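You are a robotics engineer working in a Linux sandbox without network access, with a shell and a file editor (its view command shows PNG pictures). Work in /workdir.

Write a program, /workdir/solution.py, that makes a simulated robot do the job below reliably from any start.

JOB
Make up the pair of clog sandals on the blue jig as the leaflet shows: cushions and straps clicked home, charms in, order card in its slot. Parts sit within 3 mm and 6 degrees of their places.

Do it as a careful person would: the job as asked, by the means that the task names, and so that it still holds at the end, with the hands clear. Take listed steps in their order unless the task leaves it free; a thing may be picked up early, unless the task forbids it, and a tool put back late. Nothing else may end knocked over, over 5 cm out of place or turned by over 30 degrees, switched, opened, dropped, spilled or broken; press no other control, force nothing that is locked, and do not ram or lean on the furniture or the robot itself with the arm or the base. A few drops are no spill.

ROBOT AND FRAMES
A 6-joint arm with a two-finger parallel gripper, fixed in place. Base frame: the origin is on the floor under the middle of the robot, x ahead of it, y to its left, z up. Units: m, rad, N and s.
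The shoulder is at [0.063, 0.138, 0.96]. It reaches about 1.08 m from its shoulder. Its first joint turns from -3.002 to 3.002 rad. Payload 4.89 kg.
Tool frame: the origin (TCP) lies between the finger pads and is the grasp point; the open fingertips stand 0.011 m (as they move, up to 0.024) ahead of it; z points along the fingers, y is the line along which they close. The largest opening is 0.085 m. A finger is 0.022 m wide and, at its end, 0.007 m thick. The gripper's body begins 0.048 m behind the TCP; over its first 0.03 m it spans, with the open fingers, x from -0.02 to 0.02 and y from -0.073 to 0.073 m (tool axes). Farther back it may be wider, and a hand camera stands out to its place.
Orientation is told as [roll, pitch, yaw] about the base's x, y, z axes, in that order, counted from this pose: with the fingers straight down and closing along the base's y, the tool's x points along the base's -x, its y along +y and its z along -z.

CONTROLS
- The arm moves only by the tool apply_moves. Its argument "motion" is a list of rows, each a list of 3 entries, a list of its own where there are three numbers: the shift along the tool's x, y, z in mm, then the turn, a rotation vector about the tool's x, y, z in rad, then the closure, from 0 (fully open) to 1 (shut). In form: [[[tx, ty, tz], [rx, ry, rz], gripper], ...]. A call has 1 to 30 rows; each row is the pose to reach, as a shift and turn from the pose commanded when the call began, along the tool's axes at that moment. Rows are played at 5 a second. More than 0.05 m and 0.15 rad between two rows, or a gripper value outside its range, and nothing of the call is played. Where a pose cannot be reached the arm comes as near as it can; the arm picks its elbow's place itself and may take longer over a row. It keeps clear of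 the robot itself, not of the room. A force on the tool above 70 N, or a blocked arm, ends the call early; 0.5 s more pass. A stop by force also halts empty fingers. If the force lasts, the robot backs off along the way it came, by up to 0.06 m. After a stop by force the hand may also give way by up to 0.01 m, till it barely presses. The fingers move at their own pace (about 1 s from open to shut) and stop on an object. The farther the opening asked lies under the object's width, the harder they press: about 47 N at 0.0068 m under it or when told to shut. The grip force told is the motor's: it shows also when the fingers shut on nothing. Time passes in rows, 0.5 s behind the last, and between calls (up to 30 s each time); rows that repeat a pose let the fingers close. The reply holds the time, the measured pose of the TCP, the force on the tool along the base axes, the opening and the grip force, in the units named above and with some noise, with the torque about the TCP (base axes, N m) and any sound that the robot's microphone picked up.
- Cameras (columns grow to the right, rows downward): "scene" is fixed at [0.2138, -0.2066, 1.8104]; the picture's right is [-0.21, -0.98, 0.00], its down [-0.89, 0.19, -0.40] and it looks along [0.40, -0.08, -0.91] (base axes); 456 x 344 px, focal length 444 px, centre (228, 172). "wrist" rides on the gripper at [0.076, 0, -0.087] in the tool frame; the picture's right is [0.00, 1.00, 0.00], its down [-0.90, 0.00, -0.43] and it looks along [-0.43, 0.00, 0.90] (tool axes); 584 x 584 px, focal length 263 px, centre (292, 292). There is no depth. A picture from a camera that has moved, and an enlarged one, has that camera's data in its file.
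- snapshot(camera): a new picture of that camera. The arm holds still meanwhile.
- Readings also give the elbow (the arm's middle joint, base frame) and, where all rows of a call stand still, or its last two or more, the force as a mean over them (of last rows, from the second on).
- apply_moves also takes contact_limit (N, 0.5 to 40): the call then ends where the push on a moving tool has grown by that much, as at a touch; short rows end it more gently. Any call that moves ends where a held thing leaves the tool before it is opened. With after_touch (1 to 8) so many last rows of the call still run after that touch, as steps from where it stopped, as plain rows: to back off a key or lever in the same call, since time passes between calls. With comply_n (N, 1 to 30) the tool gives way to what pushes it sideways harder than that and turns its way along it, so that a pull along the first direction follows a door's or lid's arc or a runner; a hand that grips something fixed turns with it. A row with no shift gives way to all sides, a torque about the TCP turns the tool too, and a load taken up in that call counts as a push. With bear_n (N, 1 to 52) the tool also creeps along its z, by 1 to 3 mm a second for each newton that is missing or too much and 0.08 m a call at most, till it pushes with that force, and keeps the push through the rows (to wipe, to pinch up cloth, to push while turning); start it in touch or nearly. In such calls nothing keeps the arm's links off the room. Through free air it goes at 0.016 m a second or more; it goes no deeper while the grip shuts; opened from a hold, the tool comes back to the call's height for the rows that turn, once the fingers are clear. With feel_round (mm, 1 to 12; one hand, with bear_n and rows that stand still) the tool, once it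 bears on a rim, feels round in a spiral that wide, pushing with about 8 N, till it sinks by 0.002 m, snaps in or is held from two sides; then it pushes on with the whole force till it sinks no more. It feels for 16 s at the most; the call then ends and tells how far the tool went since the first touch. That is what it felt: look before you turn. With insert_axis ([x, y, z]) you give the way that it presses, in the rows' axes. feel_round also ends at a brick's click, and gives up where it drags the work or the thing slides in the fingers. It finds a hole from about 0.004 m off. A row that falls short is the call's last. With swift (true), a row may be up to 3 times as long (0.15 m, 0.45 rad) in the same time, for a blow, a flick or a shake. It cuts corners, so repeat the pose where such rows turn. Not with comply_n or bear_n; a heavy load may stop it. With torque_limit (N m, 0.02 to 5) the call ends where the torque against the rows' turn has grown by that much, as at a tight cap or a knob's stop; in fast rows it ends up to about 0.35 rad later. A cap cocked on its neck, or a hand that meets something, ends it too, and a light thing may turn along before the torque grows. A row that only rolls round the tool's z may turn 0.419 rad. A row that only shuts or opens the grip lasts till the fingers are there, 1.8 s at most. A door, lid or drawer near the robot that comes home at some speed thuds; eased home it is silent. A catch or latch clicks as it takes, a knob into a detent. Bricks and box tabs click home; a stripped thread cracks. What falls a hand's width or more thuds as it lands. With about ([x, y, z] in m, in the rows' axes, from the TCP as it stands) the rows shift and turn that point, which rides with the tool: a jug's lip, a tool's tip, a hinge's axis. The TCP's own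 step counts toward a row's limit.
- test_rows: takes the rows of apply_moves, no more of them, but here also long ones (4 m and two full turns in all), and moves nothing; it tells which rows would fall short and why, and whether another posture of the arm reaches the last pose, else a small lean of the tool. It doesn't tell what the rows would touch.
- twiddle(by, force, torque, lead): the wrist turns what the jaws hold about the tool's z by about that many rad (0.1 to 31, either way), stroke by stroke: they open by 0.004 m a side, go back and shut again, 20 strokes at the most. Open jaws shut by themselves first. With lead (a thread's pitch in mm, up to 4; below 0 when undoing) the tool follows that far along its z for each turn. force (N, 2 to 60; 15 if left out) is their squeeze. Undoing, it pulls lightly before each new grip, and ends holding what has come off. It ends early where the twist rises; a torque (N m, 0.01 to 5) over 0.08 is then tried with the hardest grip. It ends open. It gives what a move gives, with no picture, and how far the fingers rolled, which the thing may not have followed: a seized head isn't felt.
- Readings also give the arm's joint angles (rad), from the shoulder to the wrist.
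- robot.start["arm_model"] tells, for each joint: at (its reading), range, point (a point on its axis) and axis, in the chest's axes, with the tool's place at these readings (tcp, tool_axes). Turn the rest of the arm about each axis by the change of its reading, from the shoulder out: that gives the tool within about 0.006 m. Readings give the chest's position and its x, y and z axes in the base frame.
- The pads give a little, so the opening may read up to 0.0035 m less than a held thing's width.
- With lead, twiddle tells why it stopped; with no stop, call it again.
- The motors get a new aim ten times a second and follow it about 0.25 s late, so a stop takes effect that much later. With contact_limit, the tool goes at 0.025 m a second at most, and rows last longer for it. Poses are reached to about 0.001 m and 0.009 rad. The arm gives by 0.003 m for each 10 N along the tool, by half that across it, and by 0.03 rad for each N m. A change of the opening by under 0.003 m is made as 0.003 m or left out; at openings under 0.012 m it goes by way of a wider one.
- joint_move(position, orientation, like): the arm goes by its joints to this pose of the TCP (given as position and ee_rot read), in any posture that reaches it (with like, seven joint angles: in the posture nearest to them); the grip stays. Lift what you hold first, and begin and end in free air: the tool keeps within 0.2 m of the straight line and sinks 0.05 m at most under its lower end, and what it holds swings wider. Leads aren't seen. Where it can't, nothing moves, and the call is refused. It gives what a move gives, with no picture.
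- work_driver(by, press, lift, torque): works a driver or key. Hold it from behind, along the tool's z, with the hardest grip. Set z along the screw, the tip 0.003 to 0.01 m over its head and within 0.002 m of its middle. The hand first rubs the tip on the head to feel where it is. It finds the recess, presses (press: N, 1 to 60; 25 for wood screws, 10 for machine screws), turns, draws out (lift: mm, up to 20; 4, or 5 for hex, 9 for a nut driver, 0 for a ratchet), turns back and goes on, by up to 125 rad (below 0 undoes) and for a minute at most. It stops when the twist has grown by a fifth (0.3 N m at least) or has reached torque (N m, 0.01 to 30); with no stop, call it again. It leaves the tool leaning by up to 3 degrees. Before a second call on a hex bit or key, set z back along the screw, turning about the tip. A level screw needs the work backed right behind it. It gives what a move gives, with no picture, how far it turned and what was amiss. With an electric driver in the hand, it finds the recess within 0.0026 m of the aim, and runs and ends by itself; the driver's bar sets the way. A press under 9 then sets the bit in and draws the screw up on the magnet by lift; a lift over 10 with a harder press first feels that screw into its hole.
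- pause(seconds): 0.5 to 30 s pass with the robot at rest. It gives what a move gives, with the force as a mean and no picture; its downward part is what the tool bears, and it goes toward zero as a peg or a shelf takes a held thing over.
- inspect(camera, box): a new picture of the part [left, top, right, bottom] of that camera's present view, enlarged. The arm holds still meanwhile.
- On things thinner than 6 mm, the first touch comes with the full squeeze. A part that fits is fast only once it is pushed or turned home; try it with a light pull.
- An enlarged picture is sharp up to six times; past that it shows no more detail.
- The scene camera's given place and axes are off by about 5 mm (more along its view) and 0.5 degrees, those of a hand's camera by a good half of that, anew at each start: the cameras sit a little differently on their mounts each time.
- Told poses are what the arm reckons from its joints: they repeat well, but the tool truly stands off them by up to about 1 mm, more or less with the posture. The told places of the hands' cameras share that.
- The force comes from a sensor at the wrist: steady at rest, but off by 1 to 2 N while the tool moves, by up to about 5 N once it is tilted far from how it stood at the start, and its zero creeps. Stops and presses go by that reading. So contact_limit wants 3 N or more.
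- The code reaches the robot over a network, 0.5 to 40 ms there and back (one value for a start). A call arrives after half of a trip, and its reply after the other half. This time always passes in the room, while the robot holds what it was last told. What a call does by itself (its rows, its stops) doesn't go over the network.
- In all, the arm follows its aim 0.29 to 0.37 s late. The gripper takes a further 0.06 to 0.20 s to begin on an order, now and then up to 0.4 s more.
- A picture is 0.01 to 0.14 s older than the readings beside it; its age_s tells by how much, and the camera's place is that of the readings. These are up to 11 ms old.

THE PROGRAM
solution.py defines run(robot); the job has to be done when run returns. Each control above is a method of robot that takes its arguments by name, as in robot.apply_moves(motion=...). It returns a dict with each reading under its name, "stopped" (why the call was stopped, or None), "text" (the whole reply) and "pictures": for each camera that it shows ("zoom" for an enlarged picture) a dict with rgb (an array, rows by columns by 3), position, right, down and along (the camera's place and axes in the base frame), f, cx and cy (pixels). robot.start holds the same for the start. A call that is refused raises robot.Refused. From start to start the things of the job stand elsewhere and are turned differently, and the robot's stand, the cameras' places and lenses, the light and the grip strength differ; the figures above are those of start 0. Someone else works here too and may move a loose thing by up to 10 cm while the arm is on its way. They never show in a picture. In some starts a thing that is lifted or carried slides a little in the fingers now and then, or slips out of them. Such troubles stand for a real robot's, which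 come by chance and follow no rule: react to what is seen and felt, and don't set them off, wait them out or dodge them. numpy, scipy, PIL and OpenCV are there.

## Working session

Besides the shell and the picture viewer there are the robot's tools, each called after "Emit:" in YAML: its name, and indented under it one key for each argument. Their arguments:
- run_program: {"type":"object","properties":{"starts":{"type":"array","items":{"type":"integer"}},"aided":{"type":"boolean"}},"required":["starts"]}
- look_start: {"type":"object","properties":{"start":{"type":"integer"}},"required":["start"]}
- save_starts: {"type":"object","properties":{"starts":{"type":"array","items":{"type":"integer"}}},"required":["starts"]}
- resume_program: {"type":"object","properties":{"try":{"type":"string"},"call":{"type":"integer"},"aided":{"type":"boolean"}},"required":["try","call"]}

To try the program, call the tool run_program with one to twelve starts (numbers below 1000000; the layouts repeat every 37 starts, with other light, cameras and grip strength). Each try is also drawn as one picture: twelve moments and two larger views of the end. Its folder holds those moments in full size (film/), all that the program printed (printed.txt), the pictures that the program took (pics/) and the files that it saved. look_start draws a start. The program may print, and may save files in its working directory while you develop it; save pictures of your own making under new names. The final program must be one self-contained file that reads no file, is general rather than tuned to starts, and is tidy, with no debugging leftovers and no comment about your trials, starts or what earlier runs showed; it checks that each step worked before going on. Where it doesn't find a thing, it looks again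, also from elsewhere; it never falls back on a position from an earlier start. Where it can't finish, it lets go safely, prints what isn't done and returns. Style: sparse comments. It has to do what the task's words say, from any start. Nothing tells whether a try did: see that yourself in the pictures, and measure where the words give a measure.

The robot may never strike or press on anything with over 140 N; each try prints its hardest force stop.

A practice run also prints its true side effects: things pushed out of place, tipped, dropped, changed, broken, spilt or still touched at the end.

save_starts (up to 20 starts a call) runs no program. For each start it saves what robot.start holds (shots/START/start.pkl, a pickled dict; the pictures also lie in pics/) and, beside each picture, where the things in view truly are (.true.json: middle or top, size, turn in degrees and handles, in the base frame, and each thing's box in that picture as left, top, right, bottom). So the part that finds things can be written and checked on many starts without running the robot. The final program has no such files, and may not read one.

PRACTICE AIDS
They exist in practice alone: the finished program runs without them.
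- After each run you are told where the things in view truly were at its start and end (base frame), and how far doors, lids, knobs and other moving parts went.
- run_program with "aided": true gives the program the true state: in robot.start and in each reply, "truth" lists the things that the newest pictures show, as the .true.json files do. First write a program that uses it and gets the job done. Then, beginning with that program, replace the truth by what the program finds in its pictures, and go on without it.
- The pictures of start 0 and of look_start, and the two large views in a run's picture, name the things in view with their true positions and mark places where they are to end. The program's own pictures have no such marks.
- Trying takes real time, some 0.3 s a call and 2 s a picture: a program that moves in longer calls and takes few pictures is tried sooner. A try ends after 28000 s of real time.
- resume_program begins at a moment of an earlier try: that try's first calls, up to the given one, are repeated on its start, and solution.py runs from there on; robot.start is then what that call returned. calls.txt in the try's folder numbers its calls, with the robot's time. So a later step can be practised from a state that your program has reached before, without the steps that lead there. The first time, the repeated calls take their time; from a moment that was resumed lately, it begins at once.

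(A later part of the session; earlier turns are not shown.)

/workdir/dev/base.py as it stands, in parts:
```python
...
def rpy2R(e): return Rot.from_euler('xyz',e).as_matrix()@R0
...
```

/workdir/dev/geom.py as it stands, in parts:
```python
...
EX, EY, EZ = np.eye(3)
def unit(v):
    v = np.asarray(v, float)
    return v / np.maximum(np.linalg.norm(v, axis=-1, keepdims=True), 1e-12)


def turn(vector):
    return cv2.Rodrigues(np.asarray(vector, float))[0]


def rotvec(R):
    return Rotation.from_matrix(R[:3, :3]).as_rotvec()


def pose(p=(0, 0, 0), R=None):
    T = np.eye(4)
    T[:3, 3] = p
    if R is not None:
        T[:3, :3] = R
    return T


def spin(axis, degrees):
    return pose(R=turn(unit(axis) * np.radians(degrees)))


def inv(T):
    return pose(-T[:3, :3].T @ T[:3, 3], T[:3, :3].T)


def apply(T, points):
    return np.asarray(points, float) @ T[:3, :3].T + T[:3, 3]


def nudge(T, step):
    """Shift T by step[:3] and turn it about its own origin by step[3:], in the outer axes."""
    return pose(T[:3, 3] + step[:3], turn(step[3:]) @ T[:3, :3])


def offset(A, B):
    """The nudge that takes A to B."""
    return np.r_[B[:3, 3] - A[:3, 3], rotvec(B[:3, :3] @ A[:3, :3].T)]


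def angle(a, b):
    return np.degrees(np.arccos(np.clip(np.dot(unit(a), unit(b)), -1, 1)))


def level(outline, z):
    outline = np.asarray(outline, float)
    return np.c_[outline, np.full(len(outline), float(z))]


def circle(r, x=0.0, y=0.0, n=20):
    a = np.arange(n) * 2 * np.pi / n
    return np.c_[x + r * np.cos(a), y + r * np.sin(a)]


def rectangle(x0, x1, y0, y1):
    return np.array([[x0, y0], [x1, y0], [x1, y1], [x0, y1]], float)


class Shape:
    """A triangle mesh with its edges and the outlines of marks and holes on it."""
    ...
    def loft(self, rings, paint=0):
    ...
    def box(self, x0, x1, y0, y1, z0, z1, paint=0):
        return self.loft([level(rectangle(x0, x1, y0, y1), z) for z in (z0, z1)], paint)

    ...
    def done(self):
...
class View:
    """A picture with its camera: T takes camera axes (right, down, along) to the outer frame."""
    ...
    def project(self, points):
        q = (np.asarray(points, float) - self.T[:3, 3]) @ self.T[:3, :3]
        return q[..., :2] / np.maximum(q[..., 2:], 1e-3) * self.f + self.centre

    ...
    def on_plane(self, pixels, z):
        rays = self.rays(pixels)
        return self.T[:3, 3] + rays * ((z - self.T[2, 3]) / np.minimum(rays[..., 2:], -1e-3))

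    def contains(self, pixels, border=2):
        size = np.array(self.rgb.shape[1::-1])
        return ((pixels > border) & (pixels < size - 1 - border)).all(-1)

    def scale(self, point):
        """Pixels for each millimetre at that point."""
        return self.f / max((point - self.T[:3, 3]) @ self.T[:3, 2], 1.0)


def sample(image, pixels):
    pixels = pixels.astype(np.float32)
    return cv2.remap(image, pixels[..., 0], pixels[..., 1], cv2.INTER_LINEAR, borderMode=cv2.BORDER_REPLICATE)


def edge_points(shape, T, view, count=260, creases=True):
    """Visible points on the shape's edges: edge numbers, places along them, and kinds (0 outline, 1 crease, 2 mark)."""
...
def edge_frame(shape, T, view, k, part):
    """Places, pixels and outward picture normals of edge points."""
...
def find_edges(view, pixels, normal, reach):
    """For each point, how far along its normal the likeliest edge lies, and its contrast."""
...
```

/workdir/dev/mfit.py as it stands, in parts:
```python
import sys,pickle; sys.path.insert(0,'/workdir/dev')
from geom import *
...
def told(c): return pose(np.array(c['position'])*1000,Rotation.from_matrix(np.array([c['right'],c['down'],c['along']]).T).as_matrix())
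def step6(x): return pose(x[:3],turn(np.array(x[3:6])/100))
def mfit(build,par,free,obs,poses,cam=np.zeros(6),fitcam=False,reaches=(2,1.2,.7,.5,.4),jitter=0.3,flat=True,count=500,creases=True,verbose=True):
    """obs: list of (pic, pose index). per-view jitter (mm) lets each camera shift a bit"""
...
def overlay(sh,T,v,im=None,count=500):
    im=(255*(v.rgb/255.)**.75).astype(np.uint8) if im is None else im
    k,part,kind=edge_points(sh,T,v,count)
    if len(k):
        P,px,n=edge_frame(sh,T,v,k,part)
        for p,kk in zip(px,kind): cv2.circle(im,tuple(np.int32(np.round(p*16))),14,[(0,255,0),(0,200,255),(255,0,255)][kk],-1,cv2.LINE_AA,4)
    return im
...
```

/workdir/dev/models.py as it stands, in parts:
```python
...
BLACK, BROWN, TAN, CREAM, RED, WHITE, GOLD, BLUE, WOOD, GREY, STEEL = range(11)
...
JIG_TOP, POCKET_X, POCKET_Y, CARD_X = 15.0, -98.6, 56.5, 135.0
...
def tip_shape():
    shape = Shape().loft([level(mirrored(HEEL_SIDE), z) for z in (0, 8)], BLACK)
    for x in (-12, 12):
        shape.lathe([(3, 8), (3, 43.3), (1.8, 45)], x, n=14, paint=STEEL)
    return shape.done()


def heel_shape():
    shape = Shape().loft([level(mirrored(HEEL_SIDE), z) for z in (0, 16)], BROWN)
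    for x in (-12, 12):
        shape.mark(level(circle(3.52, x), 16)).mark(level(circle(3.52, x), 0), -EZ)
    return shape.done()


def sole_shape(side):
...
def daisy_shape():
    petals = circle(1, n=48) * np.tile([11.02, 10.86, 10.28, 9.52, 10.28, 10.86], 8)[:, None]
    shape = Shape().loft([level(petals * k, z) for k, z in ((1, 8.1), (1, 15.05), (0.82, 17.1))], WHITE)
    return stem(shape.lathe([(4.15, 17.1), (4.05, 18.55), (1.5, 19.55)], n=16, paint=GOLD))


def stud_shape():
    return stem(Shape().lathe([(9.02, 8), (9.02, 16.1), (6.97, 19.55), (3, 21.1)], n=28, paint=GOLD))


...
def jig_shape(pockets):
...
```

View /workdir/tmp/a.png

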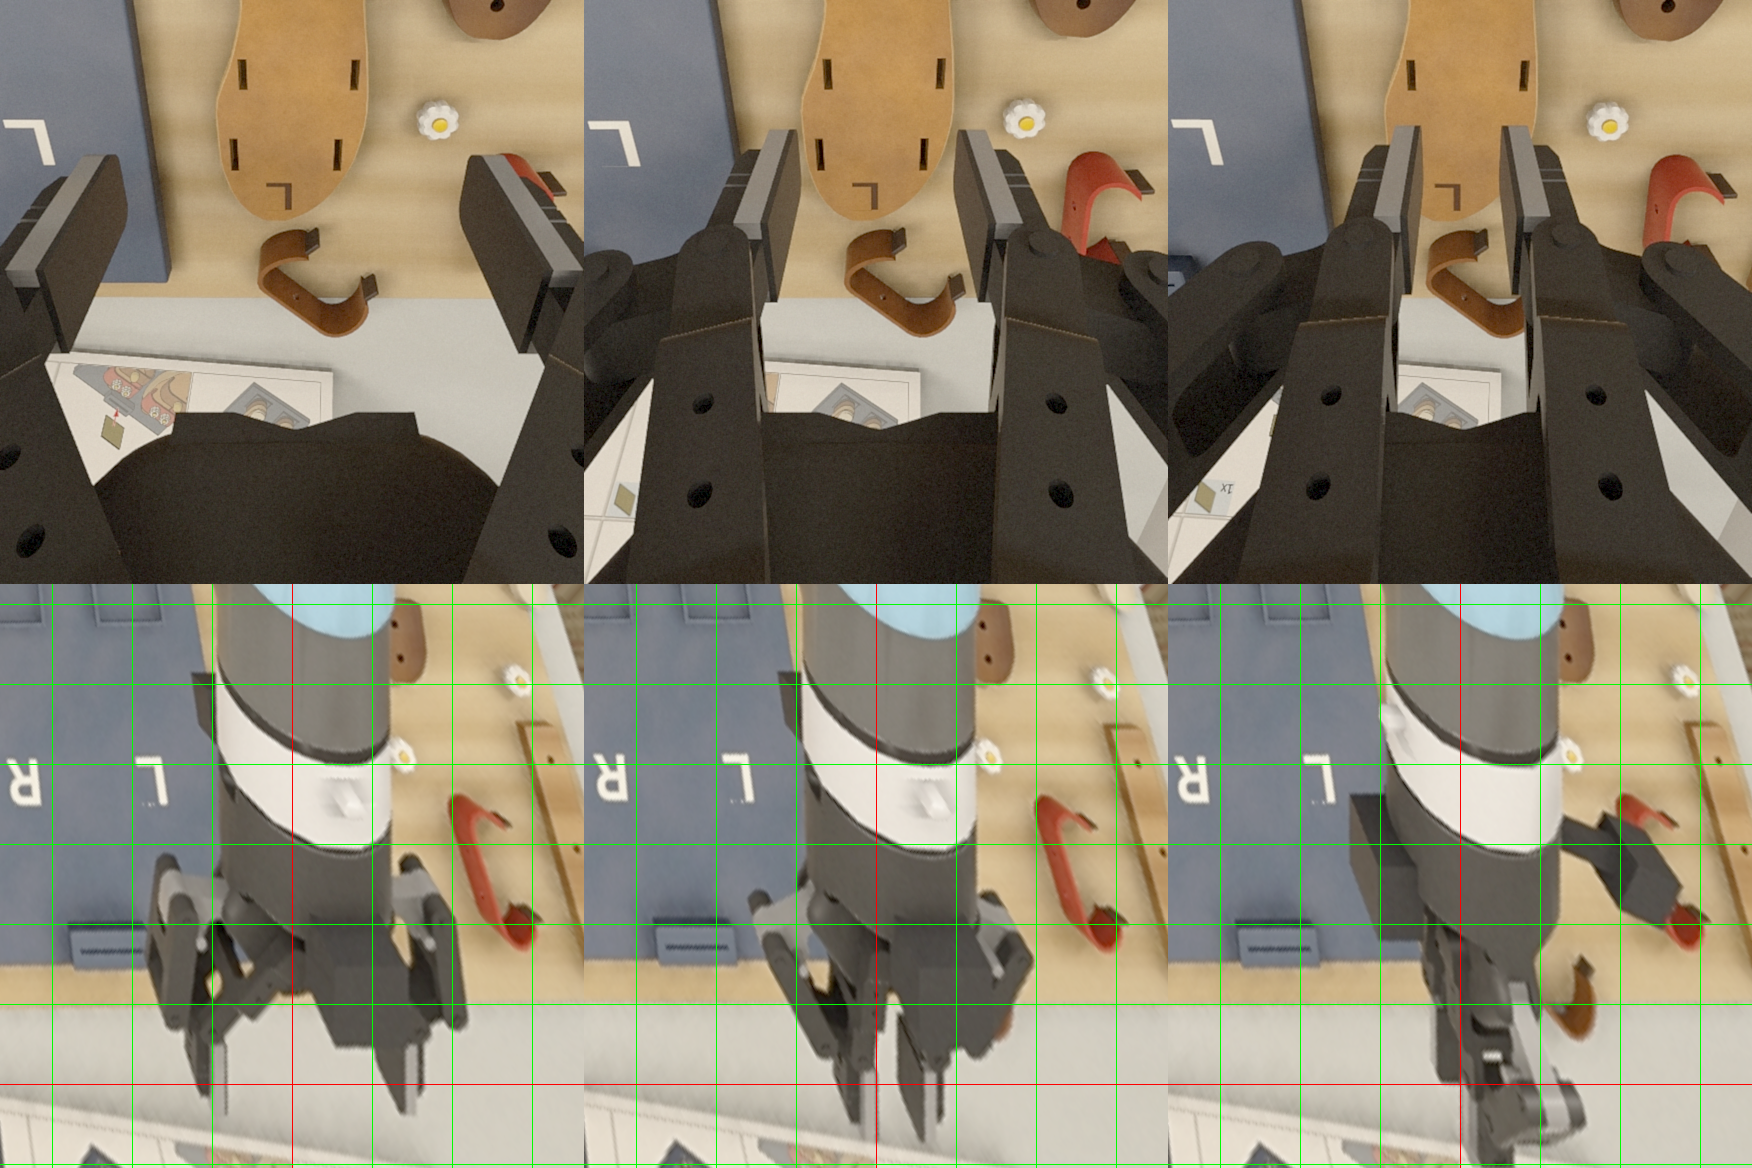

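```bash
cd /workdir; cat > tmp/cam3.py <<'E'
import sys; sys.path.insert(0,'dev')
from mfit import *
S=pickle.load(open('runs/006_start0/shots.pkl','rb'))
A=np.vstack([np.c_[R,np.eye(3)] for n,c,p,R,j in S]); b=np.concatenate([(c['position']-p)*1000 for n,c,p,R,j in S])
x=np.linalg.lstsq(A,b,rcond=None)[0]; print(x.round(2),(A@x-b).reshape(-1,3).std(0))
CT=np.radians(25.5); M=pose([76.2,0,-85.7],np.array([[0,1,0],[-np.cos(CT),0,-np.sin(CT)],[-np.sin(CT),0,np.cos(CT)]]).T)
for n,c,p,R,j in S[:14]+pickle.load(open('runs/007_start0/shots.pkl','rb'))[:5]:
    o=offset(pose(p*1000,R),told(c)@inv(M)); print(n,(R.T@o[:3]).round(2),(R.T@o[3:]*1000).round(1))
E
python3 tmp/cam3.py; cat > tmp/fpad.py <<'E'
import sys; sys.path.insert(0,'dev')
from mfit import *
S=pickle.load(open('runs/007_start0/shots.pkl','rb'))
cam=np.array([-0.2,0.1,1.1,0,0.07,-0.19])
CT=np.radians(25.5); M=pose([76.2,0,-85.7],np.array([[0,1,0],[-np.cos(CT),0,-np.sin(CT)],[-np.sin(CT),0,np.cos(CT)]]).T)
def pad(p):
    s=Shape(); a=np.radians(np.linspace(0,90,5)); c=np.c_[p['w']-p['rc']+p['rc']*np.cos(a),-p['rc']+p['rc']*np.sin(a)]
    o=np.r_[[(p['w'],-p['l'])],c,(c*[-1,1])[::-1],[(-p['w'],-p['l'])]]
    for sg in(-1,1): s.loft([np.c_[o[:,0],o[:,0]*0+sg*y,o[:,1]] for y in(p['h'],p['h']+p['t'])])
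    return s.done()
ims=[]
for i,e in((0,11),(1,18),(2,22.3),(3,24.3)):
    n,c,p,R,w=S[i]; c=dict(c,position=M[:3,3]/1000,right=M[:3,0],down=M[:3,1],along=M[:3,2])
    par=dict(w=11,rc=5,l=37.5,h=w*500,t=7)
    par,ps,_,V=mfit(pad,par,['rc','l','t','w'],[(c,0)],[pose([0,0,e])],cam,reaches=(1.5,1,.5,.4),jitter=0.01,count=500)
    print(w); ims.append(overlay(pad(par),ps[0],V[0],count=300)[100:400])
cv2.imwrite('tmp/a.png',np.hstack([ims[0],ims[2]])[...,::-1])
E
python3 tmp/fpad.py | grep -v cam
```

```text
[ 7.632e+01  5.000e-02 -8.675e+01 -1.600e-01  9.100e-01 -1.100e+00] [0.12956783 0.17644972 0.13094619]
jig [0.76 0.6  0.14] [-2.7  1.4  1.1]
jig [0.92 0.71 0.18] [-2.4  1.2  0.7]
jig [-0.44  0.92  0.01] [ 0.2 -0.9  0.9]
jig [-0.55 -0.7  -0.11] [ 2.2 -0.1  0.8]
jig [-0.95 -0.08  0.11] [ 2.  -0.5 -0.9]
jig [ 1.34  0.71 -0.11] [-1.5  0.7  1.3]
jig [ 0.2   0.91 -0.2 ] [-0.7 -1.1  1.1]
jig [ 1.44 -0.6  -0.13] [0.5 0.8 0.9]
pocket [0.87 0.91 0.12] [-1.6  0.1 -0.4]
slot [0.97 0.59 0.04] [-2.  -0.2  0.9]
pocket [ 1.01  0.77 -0.18] [-2.5  0.2  0.7]
slot [ 1.18  0.6  -0.11] [-2.2  0.5  1.6]
pocket [0.17 0.82 0.07] [-0.2 -1.4  0.4]
slot [-0.32  0.9  -0.22] [-0.5 -2.6  0.3]
w [0.74 0.78 0.03] [-2.  -0.3  0.2]
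w [0.99 0.52 0.2 ] [-3.   1.4  0.8]
w [ 0.95  0.66 -0.14] [-3.5  0.8  0.8]
w [ 0.93  0.63 -0.25] [-2.7  0.2  0.1]
w [0.67 0.45 0.17] [-0.9  0.9  0.6]
med resid mm [0.03] jit [0.]
{'rc': 5.41, 'l': 37.39, 't': 6.36, 'w': 11.11}
pose [ 0.19  0.31 11.28] [ 0.   -0.   -0.09]
0.0852
med resid mm [0.02] jit [0.]
{'rc': 4.56, 'l': 37.36, 't': 6.64, 'w': 10.94}
pose [-0.06  0.32 18.29] [ 0.   -0.   -0.08]
0.0643
med resid mm [0.015] jit [0.]
{'rc': 4.74, 'l': 37.35, 't': 6.64, 'w': 10.97}
pose [-0.21  0.32 22.75] [ 0.   -0.   -0.05]
0.0424
med resid mm [0.017] jit [0.]
{'rc': 4.7, 'l': 36.96, 't': 6.54, 'w': 10.83}
pose [ 0.75  0.31 23.37] [ 0.   -0.   -0.04]
0.0211
```

View /workdir/tmp/a.png

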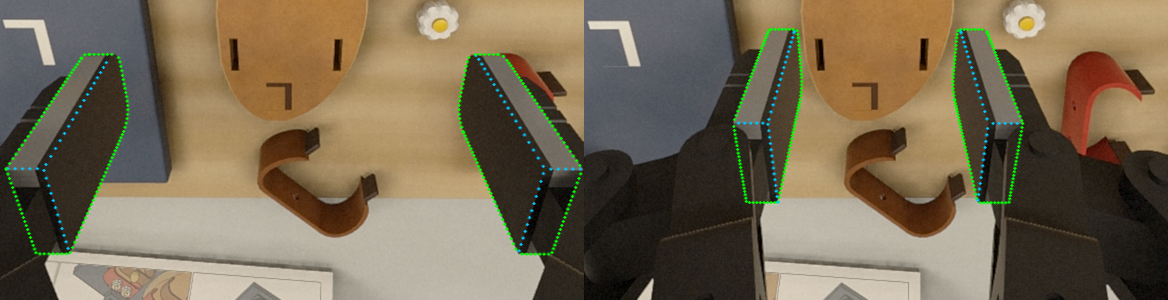

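```bash
cd /workdir; cat > tmp/cam4.py <<'E'
import sys; sys.path.insert(0,'dev'); sys.path.insert(0,'tmp')
from mfit import *
import models as m
S=pickle.load(open('runs/006_start0/shots.pkl','rb'))
CT=np.radians(25.5); M=pose([76.32,0,-86.75],np.array([[0,1,0],[-np.cos(CT),0,-np.sin(CT)],[-np.sin(CT),0,np.cos(CT)]]).T)
O=np.array([offset(pose(p*1000,R),told(c)@inv(M)) for n,c,p,R,j in S]); print(O.mean(0)*[1,1,1,1e3,1e3,1e3],O.std(0)*[1,1,1,1e3,1e3,1e3])
sets=[(m.jig_shape(0),pose([636.75,-288.73,749])@spin(EZ,-45),[0,1,2,4,5,6,7,9,11,13])]
for n,sh,idx in(('tip',m.tip_shape(),(18,19,20)),('heel',m.heel_shape(),(22,23,24)),('daisy',m.daisy_shape(),(30,31,32)),('stud',m.stud_shape(),(34,35,36,37)),('sole',m.sole_shape(-1),(14,15,16,17))):
    sets.append((sh,pickle.load(open(f'tmp/{n}.pkl','rb'))[1][0],idx))
cam=np.array([-0.2,0.1,1.1,0,0.07,-0.19]); D=[]
for si,(sh,T,idx) in enumerate(sets):
    for i in idx:
        c=S[i][1]; v=View(c,told(c)@step6(cam)); k,part,kind=edge_points(sh,T,v,300); P,px,n=edge_frame(sh,T,v,k,part); sc=v.scale(P.mean(0))
        d,g=find_edges(v,px,n,max(2,1.0*sc)); ok=g>.06
        D.append((si,v,told(c),apply(inv(T),P[ok]),(px+d[:,None]*n)[ok],n[ok],sc))
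def res(x,mode):
    r=[]
    for si,v,t,P,q,n,sc in D:
        dr=x[6:9]/100*(mode==2)-O.mean(0)[3:]*(mode==1)
        v.T=nudge(t,np.r_[0,0,0,dr])@step6(x[:6]); T=nudge(sets[si][1],x[9+6*si:15+6*si]*[1,1,1,.01,.01,.01])
        r.append(((v.project(apply(T,P))-q)*n).sum(1)/sc)
    return np.r_[np.concatenate(r),x*.01]
for mode in(0,1,2):
    s=least_squares(res,np.r_[cam,np.zeros(3+6*len(sets))],args=(mode,),loss='cauchy',f_scale=.15)
    print(mode,round(s.cost,2),np.median(abs(s.fun)).round(3),s.x[:9].round(3))
E
python3 tmp/cam4.py
```

```text
[-0.08812716  0.98580963 -1.06414745  1.54758895 -1.22578091 -0.49023465] [0.13621423 0.17196394 0.16766191 0.63628261 0.47073503 0.56298431]
0 67.79 0.117 [-0.646  0.523  0.454  0.092  0.265 -0.294 -0.     0.    -0.   ]
1 65.09 0.121 [-0.913  0.869  0.363  0.166  0.257 -0.08   0.     0.     0.   ]
2 64.01 0.117 [-0.712  0.63   0.471  0.118  0.182 -0.057 -0.067  0.115  0.097]
```

```bash
cd /workdir
cat > dev/ex1.py <<'E'
def run(robot):
    p=np.array(robot.start['position'])*1000; R=rpy2R(robot.start['ee_rot'])
    def mv(d,w=(0,0,0),n=1,hold=0,**k):
        nonlocal p,R
        d=np.array(d,float); w=np.array(w,float)
        o=robot.apply_moves(motion=[[list(d*min(i+1,n)/n),list(w*min(i+1,n)/n),0] for i in range(n+hold)],**k)
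        p=p+R@d; R=R@Rot.from_rotvec(w).as_matrix(); rep('move %s %s'%(d,w),o)
    def rep(t,o):
        print(t,o['time_s'],(np.array(o['position'])*1000-p).round(1),(Rot.from_matrix(rpy2R(o['ee_rot'])@R.T).as_rotvec()*1000).round(1))
    def ps(): rep('   pause',robot.pause(seconds=0.5))
    ps()
    mv((0,-300,100),(0,0,0.8),8);ps();ps()
    mv((0,0,60),n=2);ps();ps()
    for i in range(4): mv((0.3,0,0));
    ps()
    for i in range(3): mv((0,-0.5,0));
    ps()
    mv((40,0,0),n=2,hold=1);ps()
    mv((-40,0,0),n=2,hold=2);ps()
    mv((0,0,-50),(0,0.7,0),n=6,hold=2);ps();ps()
    mv((0,0,0),(0,-0.7,0),n=6,hold=2);ps();ps()
    o=robot.snapshot(camera='wrist'); print({k:v for k,v in o.items() if k!='pictures'})
    print(robot.test_rows(motion=[[[-600,0,0],[0,0,0],0]]))
E
cat dev/base.py dev/ex1.py > solution.py
```

```text
(no output)
```

Emit:
run_program:
  starts: [0]

```text
start 0: the program ran to its end; ended at 30 s after 28 calls; force stops 0; side effects: none; picture: runs/008_start0/film.png
truly, at the start (base frame, m): pinned heel tip middle [0.769, 0.044, 0.771], turned -27.0 degrees; clog heel middle [0.812, -0.041, 0.757], turned 130.0 degrees; left clog sole middle [0.757, -0.127, 0.769], turned -45.0 degrees; daisy charm middle [0.904, 0.01, 0.759], turned -153.0 degrees; daisy charm middle [0.853, -0.11, 0.759], turned -14.0 degrees; stud charm middle [0.839, 0.106, 0.759], turned -138.0 degrees; pinned heel tip middle [0.329, -0.414, 0.771], turned -45.0 degrees; clog heel middle [0.392, -0.477, 0.757], turned -45.0 degrees; right clog sole middle [0.484, -0.414, 0.769], turned -45.0 degrees; daisy charm middle [0.29, -0.506, 0.759], turned 131.0 degrees; daisy charm middle [0.571, -0.593, 0.759], turned 121.0 degrees; stud charm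 middle [0.321, -0.633, 0.749], turned -23.0 degrees; order card middle [0.598, -0.535, 0.774], turned -135.0 degrees; heel cushion middle [0.882, 0.093, 0.752], turned 134.0 degrees; heel cushion middle [0.334, -0.551, 0.753], turned 161.0 degrees; toe strap middle [0.942, -0.119, 0.764], turned -125.0 degrees
truly, at the end (base frame, m): pinned heel tip middle [0.769, 0.044, 0.771], turned -27.0 degrees; clog heel middle [0.812, -0.041, 0.757], turned 130.0 degrees; left clog sole middle [0.757, -0.127, 0.769], turned -45.0 degrees; daisy charm middle [0.904, 0.01, 0.759], turned -153.0 degrees; daisy charm middle [0.853, -0.11, 0.759], turned -14.0 degrees; stud charm middle [0.839, 0.106, 0.759], turned -138.0 degrees; pinned heel tip middle [0.329, -0.414, 0.771], turned -45.0 degrees; clog heel middle [0.392, -0.477, 0.757], turned -45.0 degrees; right clog sole middle [0.484, -0.414, 0.769], turned -45.0 degrees; daisy charm middle [0.29, -0.506, 0.759], turned 131.0 degrees; daisy charm middle [0.571, -0.593, 0.759], turned 121.0 degrees; stud charm middle [0.321, -0.633, 0.749], turned -23.0 degrees; order card middle [0.598, -0.535, 0.774], turned -135.0 degrees; heel cushion middle [0.882, 0.093, 0.752], turned 134.0 degrees; heel cushion middle [0.334, -0.551, 0.753], turned 161.0 degrees; toe strap middle [0.942, -0.119, 0.764], turned -125.0 degrees
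   pause 1.0 [0.  0.2 0. ] [0. 0. 1.]
move [   0. -300.  100.] [0.  0.  0.8] 3.3 [-0.2  0.2 -0.2] [ 2.1  0.7 -0. ]
   pause 4.3 [-0.1  0.4  0.3] [-2.1  0.7  2. ]
   pause 5.3 [-0.1  0.5  0.3] [-1.4  1.4  2. ]
move [ 0.  0. 60.] [0. 0. 0.] 6.4 [0.2 0.2 0.2] [-1.4  1.4  2. ]
   pause 7.4 [0.2 0.2 0.3] [-1.4  1.4  2. ]
   pause 8.4 [0.2 0.2 0.2] [-1.4  1.4  2. ]
move [0.3 0.  0. ] [0. 0. 0.] 9.3 [ 0.4 -0.   0.2] [-1.4  1.4  2. ]
move [0.3 0.  0. ] [0. 0. 0.] 10.2 [ 0.6 -0.2  0.2] [-1.4  1.4  2. ]
move [0.3 0.  0. ] [0. 0. 0.] 11.1 [ 0.  -0.2  0.6] [-2.1  0.7  2. ]
move [0.3 0.  0. ] [0. 0. 0.] 12.0 [ 0.2 -0.4  0.6] [-1.4  1.4  2. ]
   pause 13.0 [ 0.2 -0.4  0.5] [-1.4  1.4  2. ]
move [ 0.  -0.5  0. ] [0. 0. 0.] 13.9 [ 0.6 -0.   0.5] [-1.4  1.4  2. ]
move [ 0.  -0.5  0. ] [0. 0. 0.] 14.8 [-0.2  0.5  0.2] [-2.1  0.7  2. ]
move [ 0.  -0.5  0. ] [0. 0. 0.] 15.7 [ 0.3 -0.1  0.4] [-1.4  1.4  2. ]
   pause 16.7 [ 0.3 -0.1  0.3] [-1.4  1.4  2. ]
move [40.  0.  0.] [0. 0. 0.] 17.9 [-0.3  0.3 -0. ] [-2.1  0.7  2. ]
   pause 18.9 [-0.2  0.3 -0. ] [-1.4  1.4  2. ]
move [-40.   0.   0.] [0. 0. 0.] 20.4 [-0.4 -0.1  0.2] [-1.4  1.4  2. ]
   pause 21.4 [-0.5 -0.   0.3] [-1.4  1.4  2. ]
move [  0.   0. -50.] [0.  0.7 0. ] 23.7 [-0.1 -0.3  0.4] [-0.7  3.6 -1.4]
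   pause 24.7 [ 0.  -0.3  0.4] [-0.7  3.6 -1.4]
   pause 25.7 [ 0.  -0.3  0.4] [-0.7  3.6 -1.4]
move [0. 0. 0.] [ 0.  -0.7  0. ] 28.0 [-0.1 -0.1  0.1] [-1.4  1.4 -0. ]
   pause 29.0 [-0.1 -0.1  0.1] [-1.4  1.4 -0. ]
   pause 30.0 [-0.1 -0.1  0.1] [-1.4  1.4 -0. ]
{'stopped': None, 'text': 'taken', 'taken': ''}
{'stopped': None, 'text': 'would fall short: row 1 (row 1: joint 3 at its end (1 is at the shoulder); short by 0.264 m and 0.0 rad; no clear posture reaches the last pose from here)', 'would fall short': 'row 1 (row 1: joint 3 at its end (1 is at the shoulder); short by 0.264 m and 0.0 rad; no clear posture reaches the last pose from here)', 'pictures': {}}
```

```bash
cd /workdir
cat > dev/build.py <<'E'
import sys,re,os
os.chdir('/workdir/dev')
mods=[m for m in['geom','models','vision','arm','plan','survey','job'] if os.path.exists(m+'.py')]
head=open('head.py').read() if os.path.exists('head.py') else ''
body=[]
for f in [m+'.py' for m in mods]+sys.argv[1:]:
    s=open(f).read()
    s=re.sub(r'^from (geom|models|vision|arm|plan|survey|job) import \*\n','',s,flags=re.M)
    body.append(s.strip('\n'))
open('/workdir/solution.py','w').write(head+'\n\n\n'.join(body)+'\n')
compile(open('/workdir/solution.py').read(),'solution.py','exec')
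print(sum(1 for _ in open('/workdir/solution.py')),'lines')
E
cat > dev/arm.py <<'E'
from vision import *

DOWNWARD = np.diag([-1.0, 1.0, -1.0])
MOUNT = pose([76.32, 0, -86.75], np.array([[0, 1, 0], [-0.90259, 0, -0.43051], [-0.43051, 0, 0.90259]]).T)
FULL_OPEN = 85.2
ROLL_LIMIT = 2.98


def finger_reach(width):
    """How far the fingertips stand ahead of the TCP at that opening."""
    return np.interp(width, [0, 10, 21, 32, 42, 53, 64, 75, 85.2], [24, 24.3, 24.1, 23.6, 22.6, 20.8, 18.2, 15, 11.2])


def pads_shape(width):
    bend = np.radians(np.linspace(0, 90, 5))
    corner = np.c_[6.3 + 4.7 * np.cos(bend), 4.7 * np.sin(bend) - 4.7]
    x, z = np.r_[[(11, -37.4)], corner, corner[::-1] * [-1, 1], [(-11, -37.4)]].T
    shape = Shape()
    for side in (-1, 1):
        shape.loft([np.c_[x, np.full(len(x), side * (width / 2 + t)), z + finger_reach(width)] for t in (0, 6.55)], BLACK)
    return shape.done()


def linkage_shape(width):
    """The rest of the gripper, roughly, as far as it can hide things from the wrist camera."""
    shape, h, tip = Shape(), width / 2, finger_reach(width)
    for s in (-1, 1):
        shape.box(-8.5, 8.5, s * (h + 6.7), s * (h + 15), tip - 45, tip - 9)
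        shape.box(-14, 14, s * (h + 1.5), s * (h + 34), tip - 75, tip - 37.6)
        shape.loft([level(rectangle(-20.5, 20.5, s * y - 8.5, s * y + 8.5), z) for y, z in ((13, -80), (h + 8, tip - 38))])
    return shape.box(-32, 32, -40, 40, -84, -64).done()


def picture_pose(picture):
    axes = np.array([picture['right'], picture['down'], picture['along']], float).T
    return pose(np.array(picture['position']) * 1000, Rotation.from_matrix(axes).as_matrix())


class Kinematics:
    """The arm in its elbow-up posture. All functions take poses in the work frame, one or many."""

    UPPER, FORE, SIDE, WRIST, HAND = 425.0, 392.0, 134.0, 100.0, 242.0

    def __init__(self, start):
        self.shoulder = (np.array(start['chest position']) + start['arm_model']['point'][0]) * 1000

    def frame(self, tcp, z):
        centre = tcp - self.HAND * z
        d = centre - self.shoulder
        span = np.maximum(np.hypot(d[..., 0], d[..., 1]), self.SIDE + 1)
        swing = np.arctan2(d[..., 1], d[..., 0]) - np.arcsin(self.SIDE / span)
        left = np.stack([-np.sin(swing), np.cos(swing), 0 * swing], -1)
        return centre, left, unit(np.cross(left, z))

    def roll(self, T):
        back = self.frame(T[..., :3, 3], T[..., :3, 2])[2]
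        return np.arctan2(-(back * T[..., :3, 1]).sum(-1), (back * T[..., :3, 0]).sum(-1))

    def with_roll(self, tcp, z, roll):
        z = unit(z)
        x = turn(z * roll) @ self.frame(tcp, z)[2]
        return pose(tcp, np.c_[x, np.cross(z, x), z])

    def links(self, T):
        """Whether the pose is in reach, and points along the wrist and forearm."""
        z = T[..., :3, 2]
        centre, left, back = self.frame(T[..., :3, 3], z)
        knuckle = centre + self.WRIST * back
        wrist = knuckle - self.SIDE * left
        span = np.linalg.norm(wrist - self.shoulder, axis=-1, keepdims=True)
        ahead = (wrist - self.shoulder) / span
        along = (span ** 2 + self.UPPER ** 2 - self.FORE ** 2) / (2 * span)
        elbow = self.shoulder + ahead * along + np.cross(ahead, left) * np.sqrt(np.maximum(self.UPPER ** 2 - along ** 2, 0))
        ok = (span[..., 0] < self.UPPER + self.FORE - 5) & (span[..., 0] > 250) & (np.abs(self.roll(T)) < ROLL_LIMIT)
        ok &= np.abs((left * z).sum(-1)) < 0.93
        points = [centre + 70 * z, centre, centre - 20 * back, knuckle, knuckle + 25 * back, wrist, wrist - 20 * left]
        return ok, np.stack(points + [wrist + k * (elbow - wrist) for k in (0.2, 0.4)], -2)


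class Hand:
    """Moves the tool and takes pictures. Poses are in millimetres, in the work frame."""

    def __init__(self, robot):
        self.robot, self.arm = robot, Kinematics(robot.start)
        self.base, self.mount, self.told_error = np.eye(4), MOUNT, np.zeros(6)
        self.asked = FULL_OPEN
        self.read(robot.start)
        self.aim = self.T

    def set_frame(self, T):
        """Make T, given in the present work frame, the new work frame."""
        self.base, self.T, self.aim = (inv(T) @ A for A in (self.base, self.T, self.aim))
        self.arm.shoulder = apply(inv(T), self.arm.shoulder)

    def read(self, reply):
        self.reply = reply
        R = Rotation.from_euler('xyz', reply['ee_rot']).as_matrix() @ DOWNWARD
        self.T = self.base @ pose(np.array(reply['position']) * 1000, R)
        self.force = self.base[:3, :3] @ reply.get('mean force', reply['ft_force'])
        self.width = reply['grip_width'] * 1000
        return reply

    def play(self, poses, width=None, **options):
        """Run through the poses. Returns why the robot stopped early, or None."""
        self.asked = self.asked if width is None else width
        closure = float(np.clip(1 - self.asked / FULL_OPEN, 0, 1))
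        for i in range(0, len(poses), 30):
            chunk, back = poses[i:i + 30], inv(self.aim)
            rows = [[(back @ T)[:3, 3].tolist(), rotvec(back @ T).tolist(), closure] for T in chunk]
            reply = self.read(self.robot.apply_moves(motion=rows, **options))
            astray = np.linalg.norm(self.T[:3, 3] - chunk[-1][:3, 3]) > 25
            if reply['stopped'] or astray or 'bear_n' in options:
                self.aim = self.T
                return reply['stopped'] or ('fell short' if astray else None)
            self.aim = chunk[-1]
        return None

    def line(self, T, step=35.0, start=None):
        start = self.aim if start is None else start
        change = offset(start, T)
        n = int(max(1, np.ceil(np.linalg.norm(change[:3]) / step), np.ceil(np.linalg.norm(change[3:]) / 0.12)))
        return [nudge(start, change * (i + 1) / n) for i in range(n)]

    def sweep(self, A, B, step=40.0):
        """Poses from A to B that keep the last joint within its range."""
        roll_a, roll_b = self.arm.roll(A), self.arm.roll(B)
        turned = abs(roll_b - roll_a) + np.radians(angle(A[:3, 2], B[:3, 2]))
        n = int(max(1, np.ceil(np.linalg.norm(B[:3, 3] - A[:3, 3]) / step), np.ceil(turned / 0.13)))
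        while True:
            path = [self.arm.with_roll(*(a + (b - a) * i / n for a, b in ((A[:3, 3], B[:3, 3]), (A[:3, 2], B[:3, 2]), (roll_a, roll_b))))
                    for i in range(n + 1)]
            if all(np.linalg.norm(offset(P, Q)[3:]) < 0.145 for P, Q in zip(path, path[1:])):
                return path[1:]
            n += 1 + n // 8

    def move(self, T, step=35.0, **options):
        return self.play(self.line(T, step), **options)

    def grip(self, width):
        return self.play([self.aim] * 2, width)

    def rest(self, seconds=0.5):
        return self.read(self.robot.pause(seconds=seconds))

    def camera(self):
        return self.T @ self.mount

    def look(self, points=None, margin=0.0):
        """A wrist picture, enlarged to the given points with that margin in millimetres."""
        if points is None:
            picture = self.robot.snapshot(camera='wrist')['pictures']['wrist']
        else:
            first = self.robot.start['pictures']['wrist']
            size = first['rgb'].shape[0]
            q = apply(inv(self.camera()), np.reshape(points, (-1, 3)))
            depth = np.maximum(q[:, 2:], 20)
            pixels, pad = q[:, :2] / depth * first['f'] + [first['cx'], first['cy']], margin * first['f'] / depth
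            low, high = np.clip((pixels - pad).min(0), 0, size), np.clip((pixels + pad).max(0), 0, size)
            side = int(np.clip((high - low).max(), size / 6 + 1, size))
            left, top = np.clip((low + high - side) / 2, 0, size - side).astype(int).tolist()
            picture = self.robot.inspect(camera='wrist', box=[left, top, left + side, top + side])['pictures']['zoom']
        told = self.base @ picture_pose(picture) @ inv(MOUNT)
        tool = nudge(told, -self.told_error)
        view = View(picture, tool @ self.mount)
        view.tool, view.told_error = tool, offset(self.T, told)
        view.blockers = [(pads_shape(self.width), tool), (linkage_shape(self.width), tool)]
        return view
E
cat > dev/vision.py <<'E'
from models import *


def slide(shape, T, view, reach):
    """The picture shift, up to reach pixels, that lays the shape's edges best on the picture's."""
    k, part, _ = edge_points(shape, T, view, 200, creases=False)
    if len(k) < 10:
        return np.zeros(2)
    _, pixels, normal = edge_frame(shape, T, view, k, part)
    pitch = max(1.0, reach / 16)
    tone = cv2.GaussianBlur(np.sqrt(view.tone), (0, 0), pitch * 0.7)
    grid = np.arange(-reach, reach + 0.1, pitch)
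    shifts = np.stack(np.meshgrid(grid, grid), -1).reshape(-1, 1, 2)
    a, b = (sample(tone, pixels + shifts + s * pitch * normal) for s in (-1, 1))
    contrast = np.linalg.norm(a - b, axis=2) / ((a + b).mean(2) + 0.1)
    return shifts[(contrast / (contrast + 0.15)).mean(1).argmax(), 0]


def match_edges(shape, T, view, reach, shift=0.0, count=260):
    """Points on the shape's edges with the picture edges found for them: points, targets, normals, weights."""
    k, part, kind = edge_points(shape, T, view, count)
    if len(k) == 0:
        return np.zeros((0, 3)), np.zeros((0, 2)), np.zeros((0, 2)), np.zeros(0)
    points, pixels, normal = edge_frame(shape, T, view, k, part)
    along, contrast = find_edges(view, pixels + shift, normal, reach)
    weight = contrast ** 2 / (contrast ** 2 + 0.06 ** 2) * np.array([1, 0.4, 1])[kind]
    return points, pixels + shift + along[:, None] * normal, normal, weight
E
cat > dev/survey.py <<'E'
from plan import *
from scipy.optimize import least_squares

JIG, JIG_WHOLE = jig_shape(False), jig_shape(True)


def blue_patches(view):
    rgb = cv2.GaussianBlur(view.rgb.astype(np.float32), (0, 0), 1.2) + 4
    cast = np.log(rgb[..., 2] / rgb[..., 0])
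    mask = (cast > max(0.1, np.percentile(cast, 99) - 0.3)) & (rgb.mean(2) < 150) & (rgb.mean(2) > 30)
    mask = cv2.morphologyEx(mask.astype(np.uint8), cv2.MORPH_OPEN, np.ones((5, 5)))
    outlines = cv2.findContours(mask, cv2.RETR_EXTERNAL, cv2.CHAIN_APPROX_NONE)[0]
    return [c[:, 0].astype(float) for c in sorted(outlines, key=cv2.contourArea, reverse=True)[:3] if len(c) > 60]


def jig_in(view):
    """The jig's pose if the whole of it shows in this picture; its height follows from its size."""
    for outline in blue_patches(view):
        eye = view.T[:3, 3]
        flat = view.on_plane(outline, eye[2] - 400)[:, :2].astype(np.float32)
        centre, size, turned = cv2.minAreaRect(flat)
        if not view.contains(outline).all() or abs(max(size) / min(size) - 1.25) > 0.08:
            continue
        if cv2.contourArea(cv2.convexHull(flat)) < 0.93 * size[0] * size[1]:
            continue
        top = eye + (np.r_[centre, eye[2] - 400] - eye) * np.sqrt(300 * 240 / (size[0] * size[1]))
        yaw = turned + (90 if size[1] > size[0] else 0)
        fits = [refine(JIG, pose(top - JIG_TOP * EZ) @ spin(EZ, yaw + flip), [view], (8, 5, 3, 2), FLAT)
                for flip in (0, 180)]
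        best = max(fits, key=lambda fit: fit.score)
        if best.score > 0.6:
            return best.T
    return None


def find_jig(hand):
    shoulder, scene = hand.arm.shoulder, hand.robot.start['pictures']['scene']
    scene = View(scene, picture_pose(scene))
    aims = [scene.on_plane(outline, shoulder[2] - 200).mean(0) for outline in blue_patches(scene)]
    aims = [aim for aim in aims if 300 < np.linalg.norm(aim - shoulder) < 1000]
    aims += [shoulder + turn(EZ * a) @ [600, 0, 0] for a in (-0.5, 0, -1, 0.5, -1.5, 1)]
    for aim in aims:
        for _ in range(2):
            above = hand.arm.with_roll(np.r_[aim[:2], shoulder[2] + 130], -EZ, 0.0)
            raised = pose(np.r_[hand.aim[:2, 3], above[2, 3]], hand.aim[:3, :3])
            hand.play(hand.line(raised) + hand.sweep(raised, above) + [above])
            view = hand.look()
            T = jig_in(view)
            if T is not None:
                return T
            patches = blue_patches(view)
            if not patches:
                break
            aim = view.on_plane(patches[0], shoulder[2] - 200).mean(0)
            if not 300 < np.linalg.norm(aim - shoulder) < 900:
                break
    return None


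def calibrate(hand):
    """Find the camera's true mount from the fingertips and from several views of the jig, and the jig with it."""
    marks, views = np.array([[20, -75, 15], [20, 75, 15], [150, -75, 15], [150, 75, 15]]), []
    for x, y, z, yaw in ((20, 0, 150, 0), (60, 130, 130, 0), (60, -130, 130, 0), (170, 0, 190, 0),
                         (60, 0, 130, 80), (60, 0, 130, -80)):
        T = pose([x, y, z], turn(EZ * np.radians(yaw)) @ DOWNWARD)
        hand.play(hand.sweep(hand.aim, T) + [T])
        views.append(hand.look(marks, 8))
        if len(views) == 1:
            pads = pads_shape(FULL_OPEN)
            fingers = hand.look(apply(hand.T, pads.vertices), 6)
            fingers.blockers = fingers.blockers[1:]
    hand.told_error = np.mean([view.told_error for view in views], 0)
    tools = [nudge(view.tool, -hand.told_error) for view in [fingers] + views]
    for view, tool in zip([fingers] + views, tools):
        view.blockers = [(shape, tool) for shape, _ in view.blockers]
    shapes = [pads] + [JIG] * len(views)

    def arrange(x):
        for view, tool in zip([fingers] + views, tools):
            view.T = tool @ MOUNT @ pose(x[:3], turn(x[3:6] / 100))
        return [tools[0]] + [pose(x[6:9], turn(EZ * x[9] / 100))] * len(views)

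    def misfit(x):
        out = []
        for i, (view, T, (points, targets, normal, weight)) in enumerate(zip([fingers] + views, arrange(x), matches)):
            error = ((view.project(apply(T, points)) - targets) * normal).sum(1)
            out.append(error * np.sqrt(weight) * (1.0 if i == 0 else 0.5))
        return np.concatenate(out + [x * 0.1])

    x = np.zeros(10)
    for reach in (None, 6, 4, 3, 3):
        matches = []
        for view, shape, T in zip([fingers] + views, shapes, arrange(x)):
            shift = slide(shape, T, view, 40) if reach is None else 0.0
            points, *rest = match_edges(shape, T, view, reach or 8, shift, 500)
            matches.append((apply(inv(T), points), *rest))
        x = least_squares(misfit, x, loss='soft_l1' if reach is None else 'cauchy', f_scale=0.5).x
    hand.mount = MOUNT @ pose(x[:3], turn(x[3:6] / 100))
    jig = arrange(x)[1]
    return jig, float(np.median(np.abs(misfit(x))))
E
cat >> dev/vision.py <<'E'


FREE = np.array([30, 30, 30, 1, 1, 1.0])
FLAT = np.array([30, 30, 30, 1e-4, 1e-4, 1.0])


class Fit:
    def __init__(self, T, score, seen):
        self.T, self.score, self.seen = T, score, seen


def refine(shape, T, views, reaches, spread=FREE, count=260):
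    """Fit the shape's pose to the pictures. Reaches are in millimetres; spread is the doubt about the given pose."""
    first = T
    for reach in reaches:
        matches = []
        for view in views:
            scale = view.scale(T[:3, 3])
            points, *rest = match_edges(shape, T, view, max(2.0, reach * scale), count=count)
            matches.append((view, scale, apply(inv(T), points), *rest))
        for _ in range(3):
            H, g = np.diag(1 / spread ** 2), offset(T, first) / spread ** 2
            for view, scale, points, targets, normal, weight in matches:
                points = apply(T, points)
                q = apply(inv(view.T), points)
                slope = np.c_[normal, -(normal * q[:, :2]).sum(1) / q[:, 2]] * (view.f / q[:, 2:]) @ view.T[:3, :3].T
                J = np.c_[slope, np.cross(points - T[:3, 3], slope)] / scale
                error = ((targets - view.project(points)) * normal).sum(1) / scale
                width = max(reach / 2.5, 0.8 / scale)
                w = weight / (1 + (error / width) ** 2) ** 1.5 / (8 * width ** 2)
                H, g = H + J.T @ (J * w[:, None]), g + J.T @ (w * error)
            T = nudge(T, np.linalg.solve(H, g))
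    return Fit(T, *agreement(shape, T, views, count))


def agreement(shape, T, views, count=260):
    """The share of the shape's visible outline that lies on an edge of the pictures, and how much of it shows."""
    hits = []
    for view in views:
        k, part, _ = edge_points(shape, T, view, count, creases=False)
        if len(k):
            _, pixels, normal = edge_frame(shape, T, view, k, part)
            near = max(1.2, 0.4 * view.scale(T[:3, 3]))
            along, contrast = find_edges(view, pixels, normal, 2 * near)
            hits.append(contrast ** 2 / (contrast ** 2 + 0.05 ** 2) / (1 + (along / near) ** 4))
    hits = np.concatenate(hits + [np.zeros(0)])
    return (hits.mean() if len(hits) > 15 else 0.0), len(hits) / (count * len(views))
E
echo "from arm import *" > dev/plan.py
cat > dev/ex2.py <<'E'
import pickle
def dump(v): return dict(rgb=v.rgb,f=v.f,cx=v.centre[0]+.5,cy=v.centre[1]+.5,T=v.T,tool=v.tool)
def run(robot):
    hand=Hand(robot); out=[]
    last={}
    orig=robot.inspect
    class Rb:
        def __getattr__(s,n): return getattr(robot,n)
        def inspect(s,**k):
            o=robot.inspect(**k); last['t']=o.get('truth'); return o
    hand.robot=Rb()
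    T=find_jig(hand); hand.set_frame(T)
    T2,r=calibrate(hand); 
    hand.told_error=np.r_[inv(T2)[:3,:3]@hand.told_error[:3],inv(T2)[:3,:3]@hand.told_error[3:]]
    hand.set_frame(T2)
    print('jig',inv(hand.base)[:3,3].round(1),np.degrees(rotvec(inv(hand.base))).round(2),'first off',T2[:3,3].round(1),'res',round(r,2),'mount',(inv(MOUNT)@hand.mount)[:3,3].round(2),(rotvec(inv(MOUNT)@hand.mount)*1000).round(1),'told',(hand.told_error*[1,1,1,1e3,1e3,1e3]).round(1))
    def view_at(X,h,back,rad,name):
        X=np.array(X,float); out_=unit((X-hand.arm.shoulder)*[1,1,0])
        for b in np.arange(back,400,20):
            eye=X+h*EZ-b*out_; tilt=max(0,np.arctan2(b,h)-0.2)
            R=turn(EZ*np.arctan2(out_[1],out_[0]))@turn(-EY*tilt)@DOWNWARD
            T=pose(eye-R@MOUNT[:3,3],R)
            if hand.arm.links(T)[0]: break
        hand.play(hand.sweep(hand.aim,T)+[T])
        v=hand.look(X+level(circle(rad),0),5); hand.rest()
        out.append((name,dump(v),last['t'] or hand.reply.get('truth')))
    hand.move(nudge(hand.aim,np.r_[0,0,100,0,0,0]))
    for x,y in((-100,220),(-100,420),(130,420),(130,220),(130,-220),(130,-420),(-100,-420),(-100,-220)):
        view_at((x,y,0),320,0,165,'tile')
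    pickle.dump((hand.base,hand.mount,hand.arm.shoulder,out),open('data.pkl','wb'))
E
python3 dev/build.py ex2.py; cat > tmp/t1.py <<'E'
import sys,pickle; sys.path.insert(0,'dev')
from survey import *
import json
for s in range(20):
    d=pickle.load(open(f'shots/{s}/start.pkl','rb')); sc=d['pictures']['scene']; v=View(sc,picture_pose(sc))
    card=[t for t in json.load(open(f'shots/{s}/pics/000_scene.true.json'))['things'] if t['name']=='order card'][0]
    J=np.array(card['centre'][:2])*1000+[38.7,246]
    print(s,[(v.on_plane(o,760).mean(0)[:2]-J).round().tolist() for o in blue_patches(v)])
E
python3 tmp/t1.py
```

```text
700 lines
0 [[-5.0, 9.0], [195.0, 426.0]]
1 [[-6.0, 5.0], [-242.0, 507.0], [1650.0, 767.0]]
2 [[3.0, -9.0], [-347.0, 420.0], [-501.0, -246.0]]
3 [[14.0, 5.0]]
4 [[20.0, -85.0], [-173.0, 782.0]]
5 [[13.0, -16.0], [-358.0, 415.0]]
6 [[-372.0, 332.0], [23.0, -7.0], [-720.0, -1357.0]]
7 [[26.0, 10.0]]
8 [[61.0, 64.0], [-138.0, 22.0]]
9 [[-7.0, 11.0], [-486.0, 122.0], [-406.0, -1282.0]]
10 [[-49.0, 17.0], [-161.0, -436.0], [-106.0, -687.0]]
11 [[17.0, -8.0], [-175.0, 755.0], [-542.0, 456.0]]
12 [[1.0, 1.0], [-518.0, 323.0], [-460.0, -306.0]]
13 [[-12.0, -25.0], [558.0, 51.0], [349.0, 164.0]]
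14 [[9.0, -8.0], [-510.0, 378.0], [-577.0, -197.0]]
15 [[-3.0, -20.0], [-423.0, 312.0], [-361.0, -290.0]]
16 [[-12.0, 4.0], [-470.0, 298.0], [-500.0, -314.0]]
17 [[2.0, 4.0], [-416.0, -408.0], [-186.0, 139.0]]
18 [[-816.0, -819.0], [-586.0, 265.0], [110.0, -36.0]]
19 [[2.0, 5.0], [-92.0, 292.0], [-394.0, 114.0]]
```

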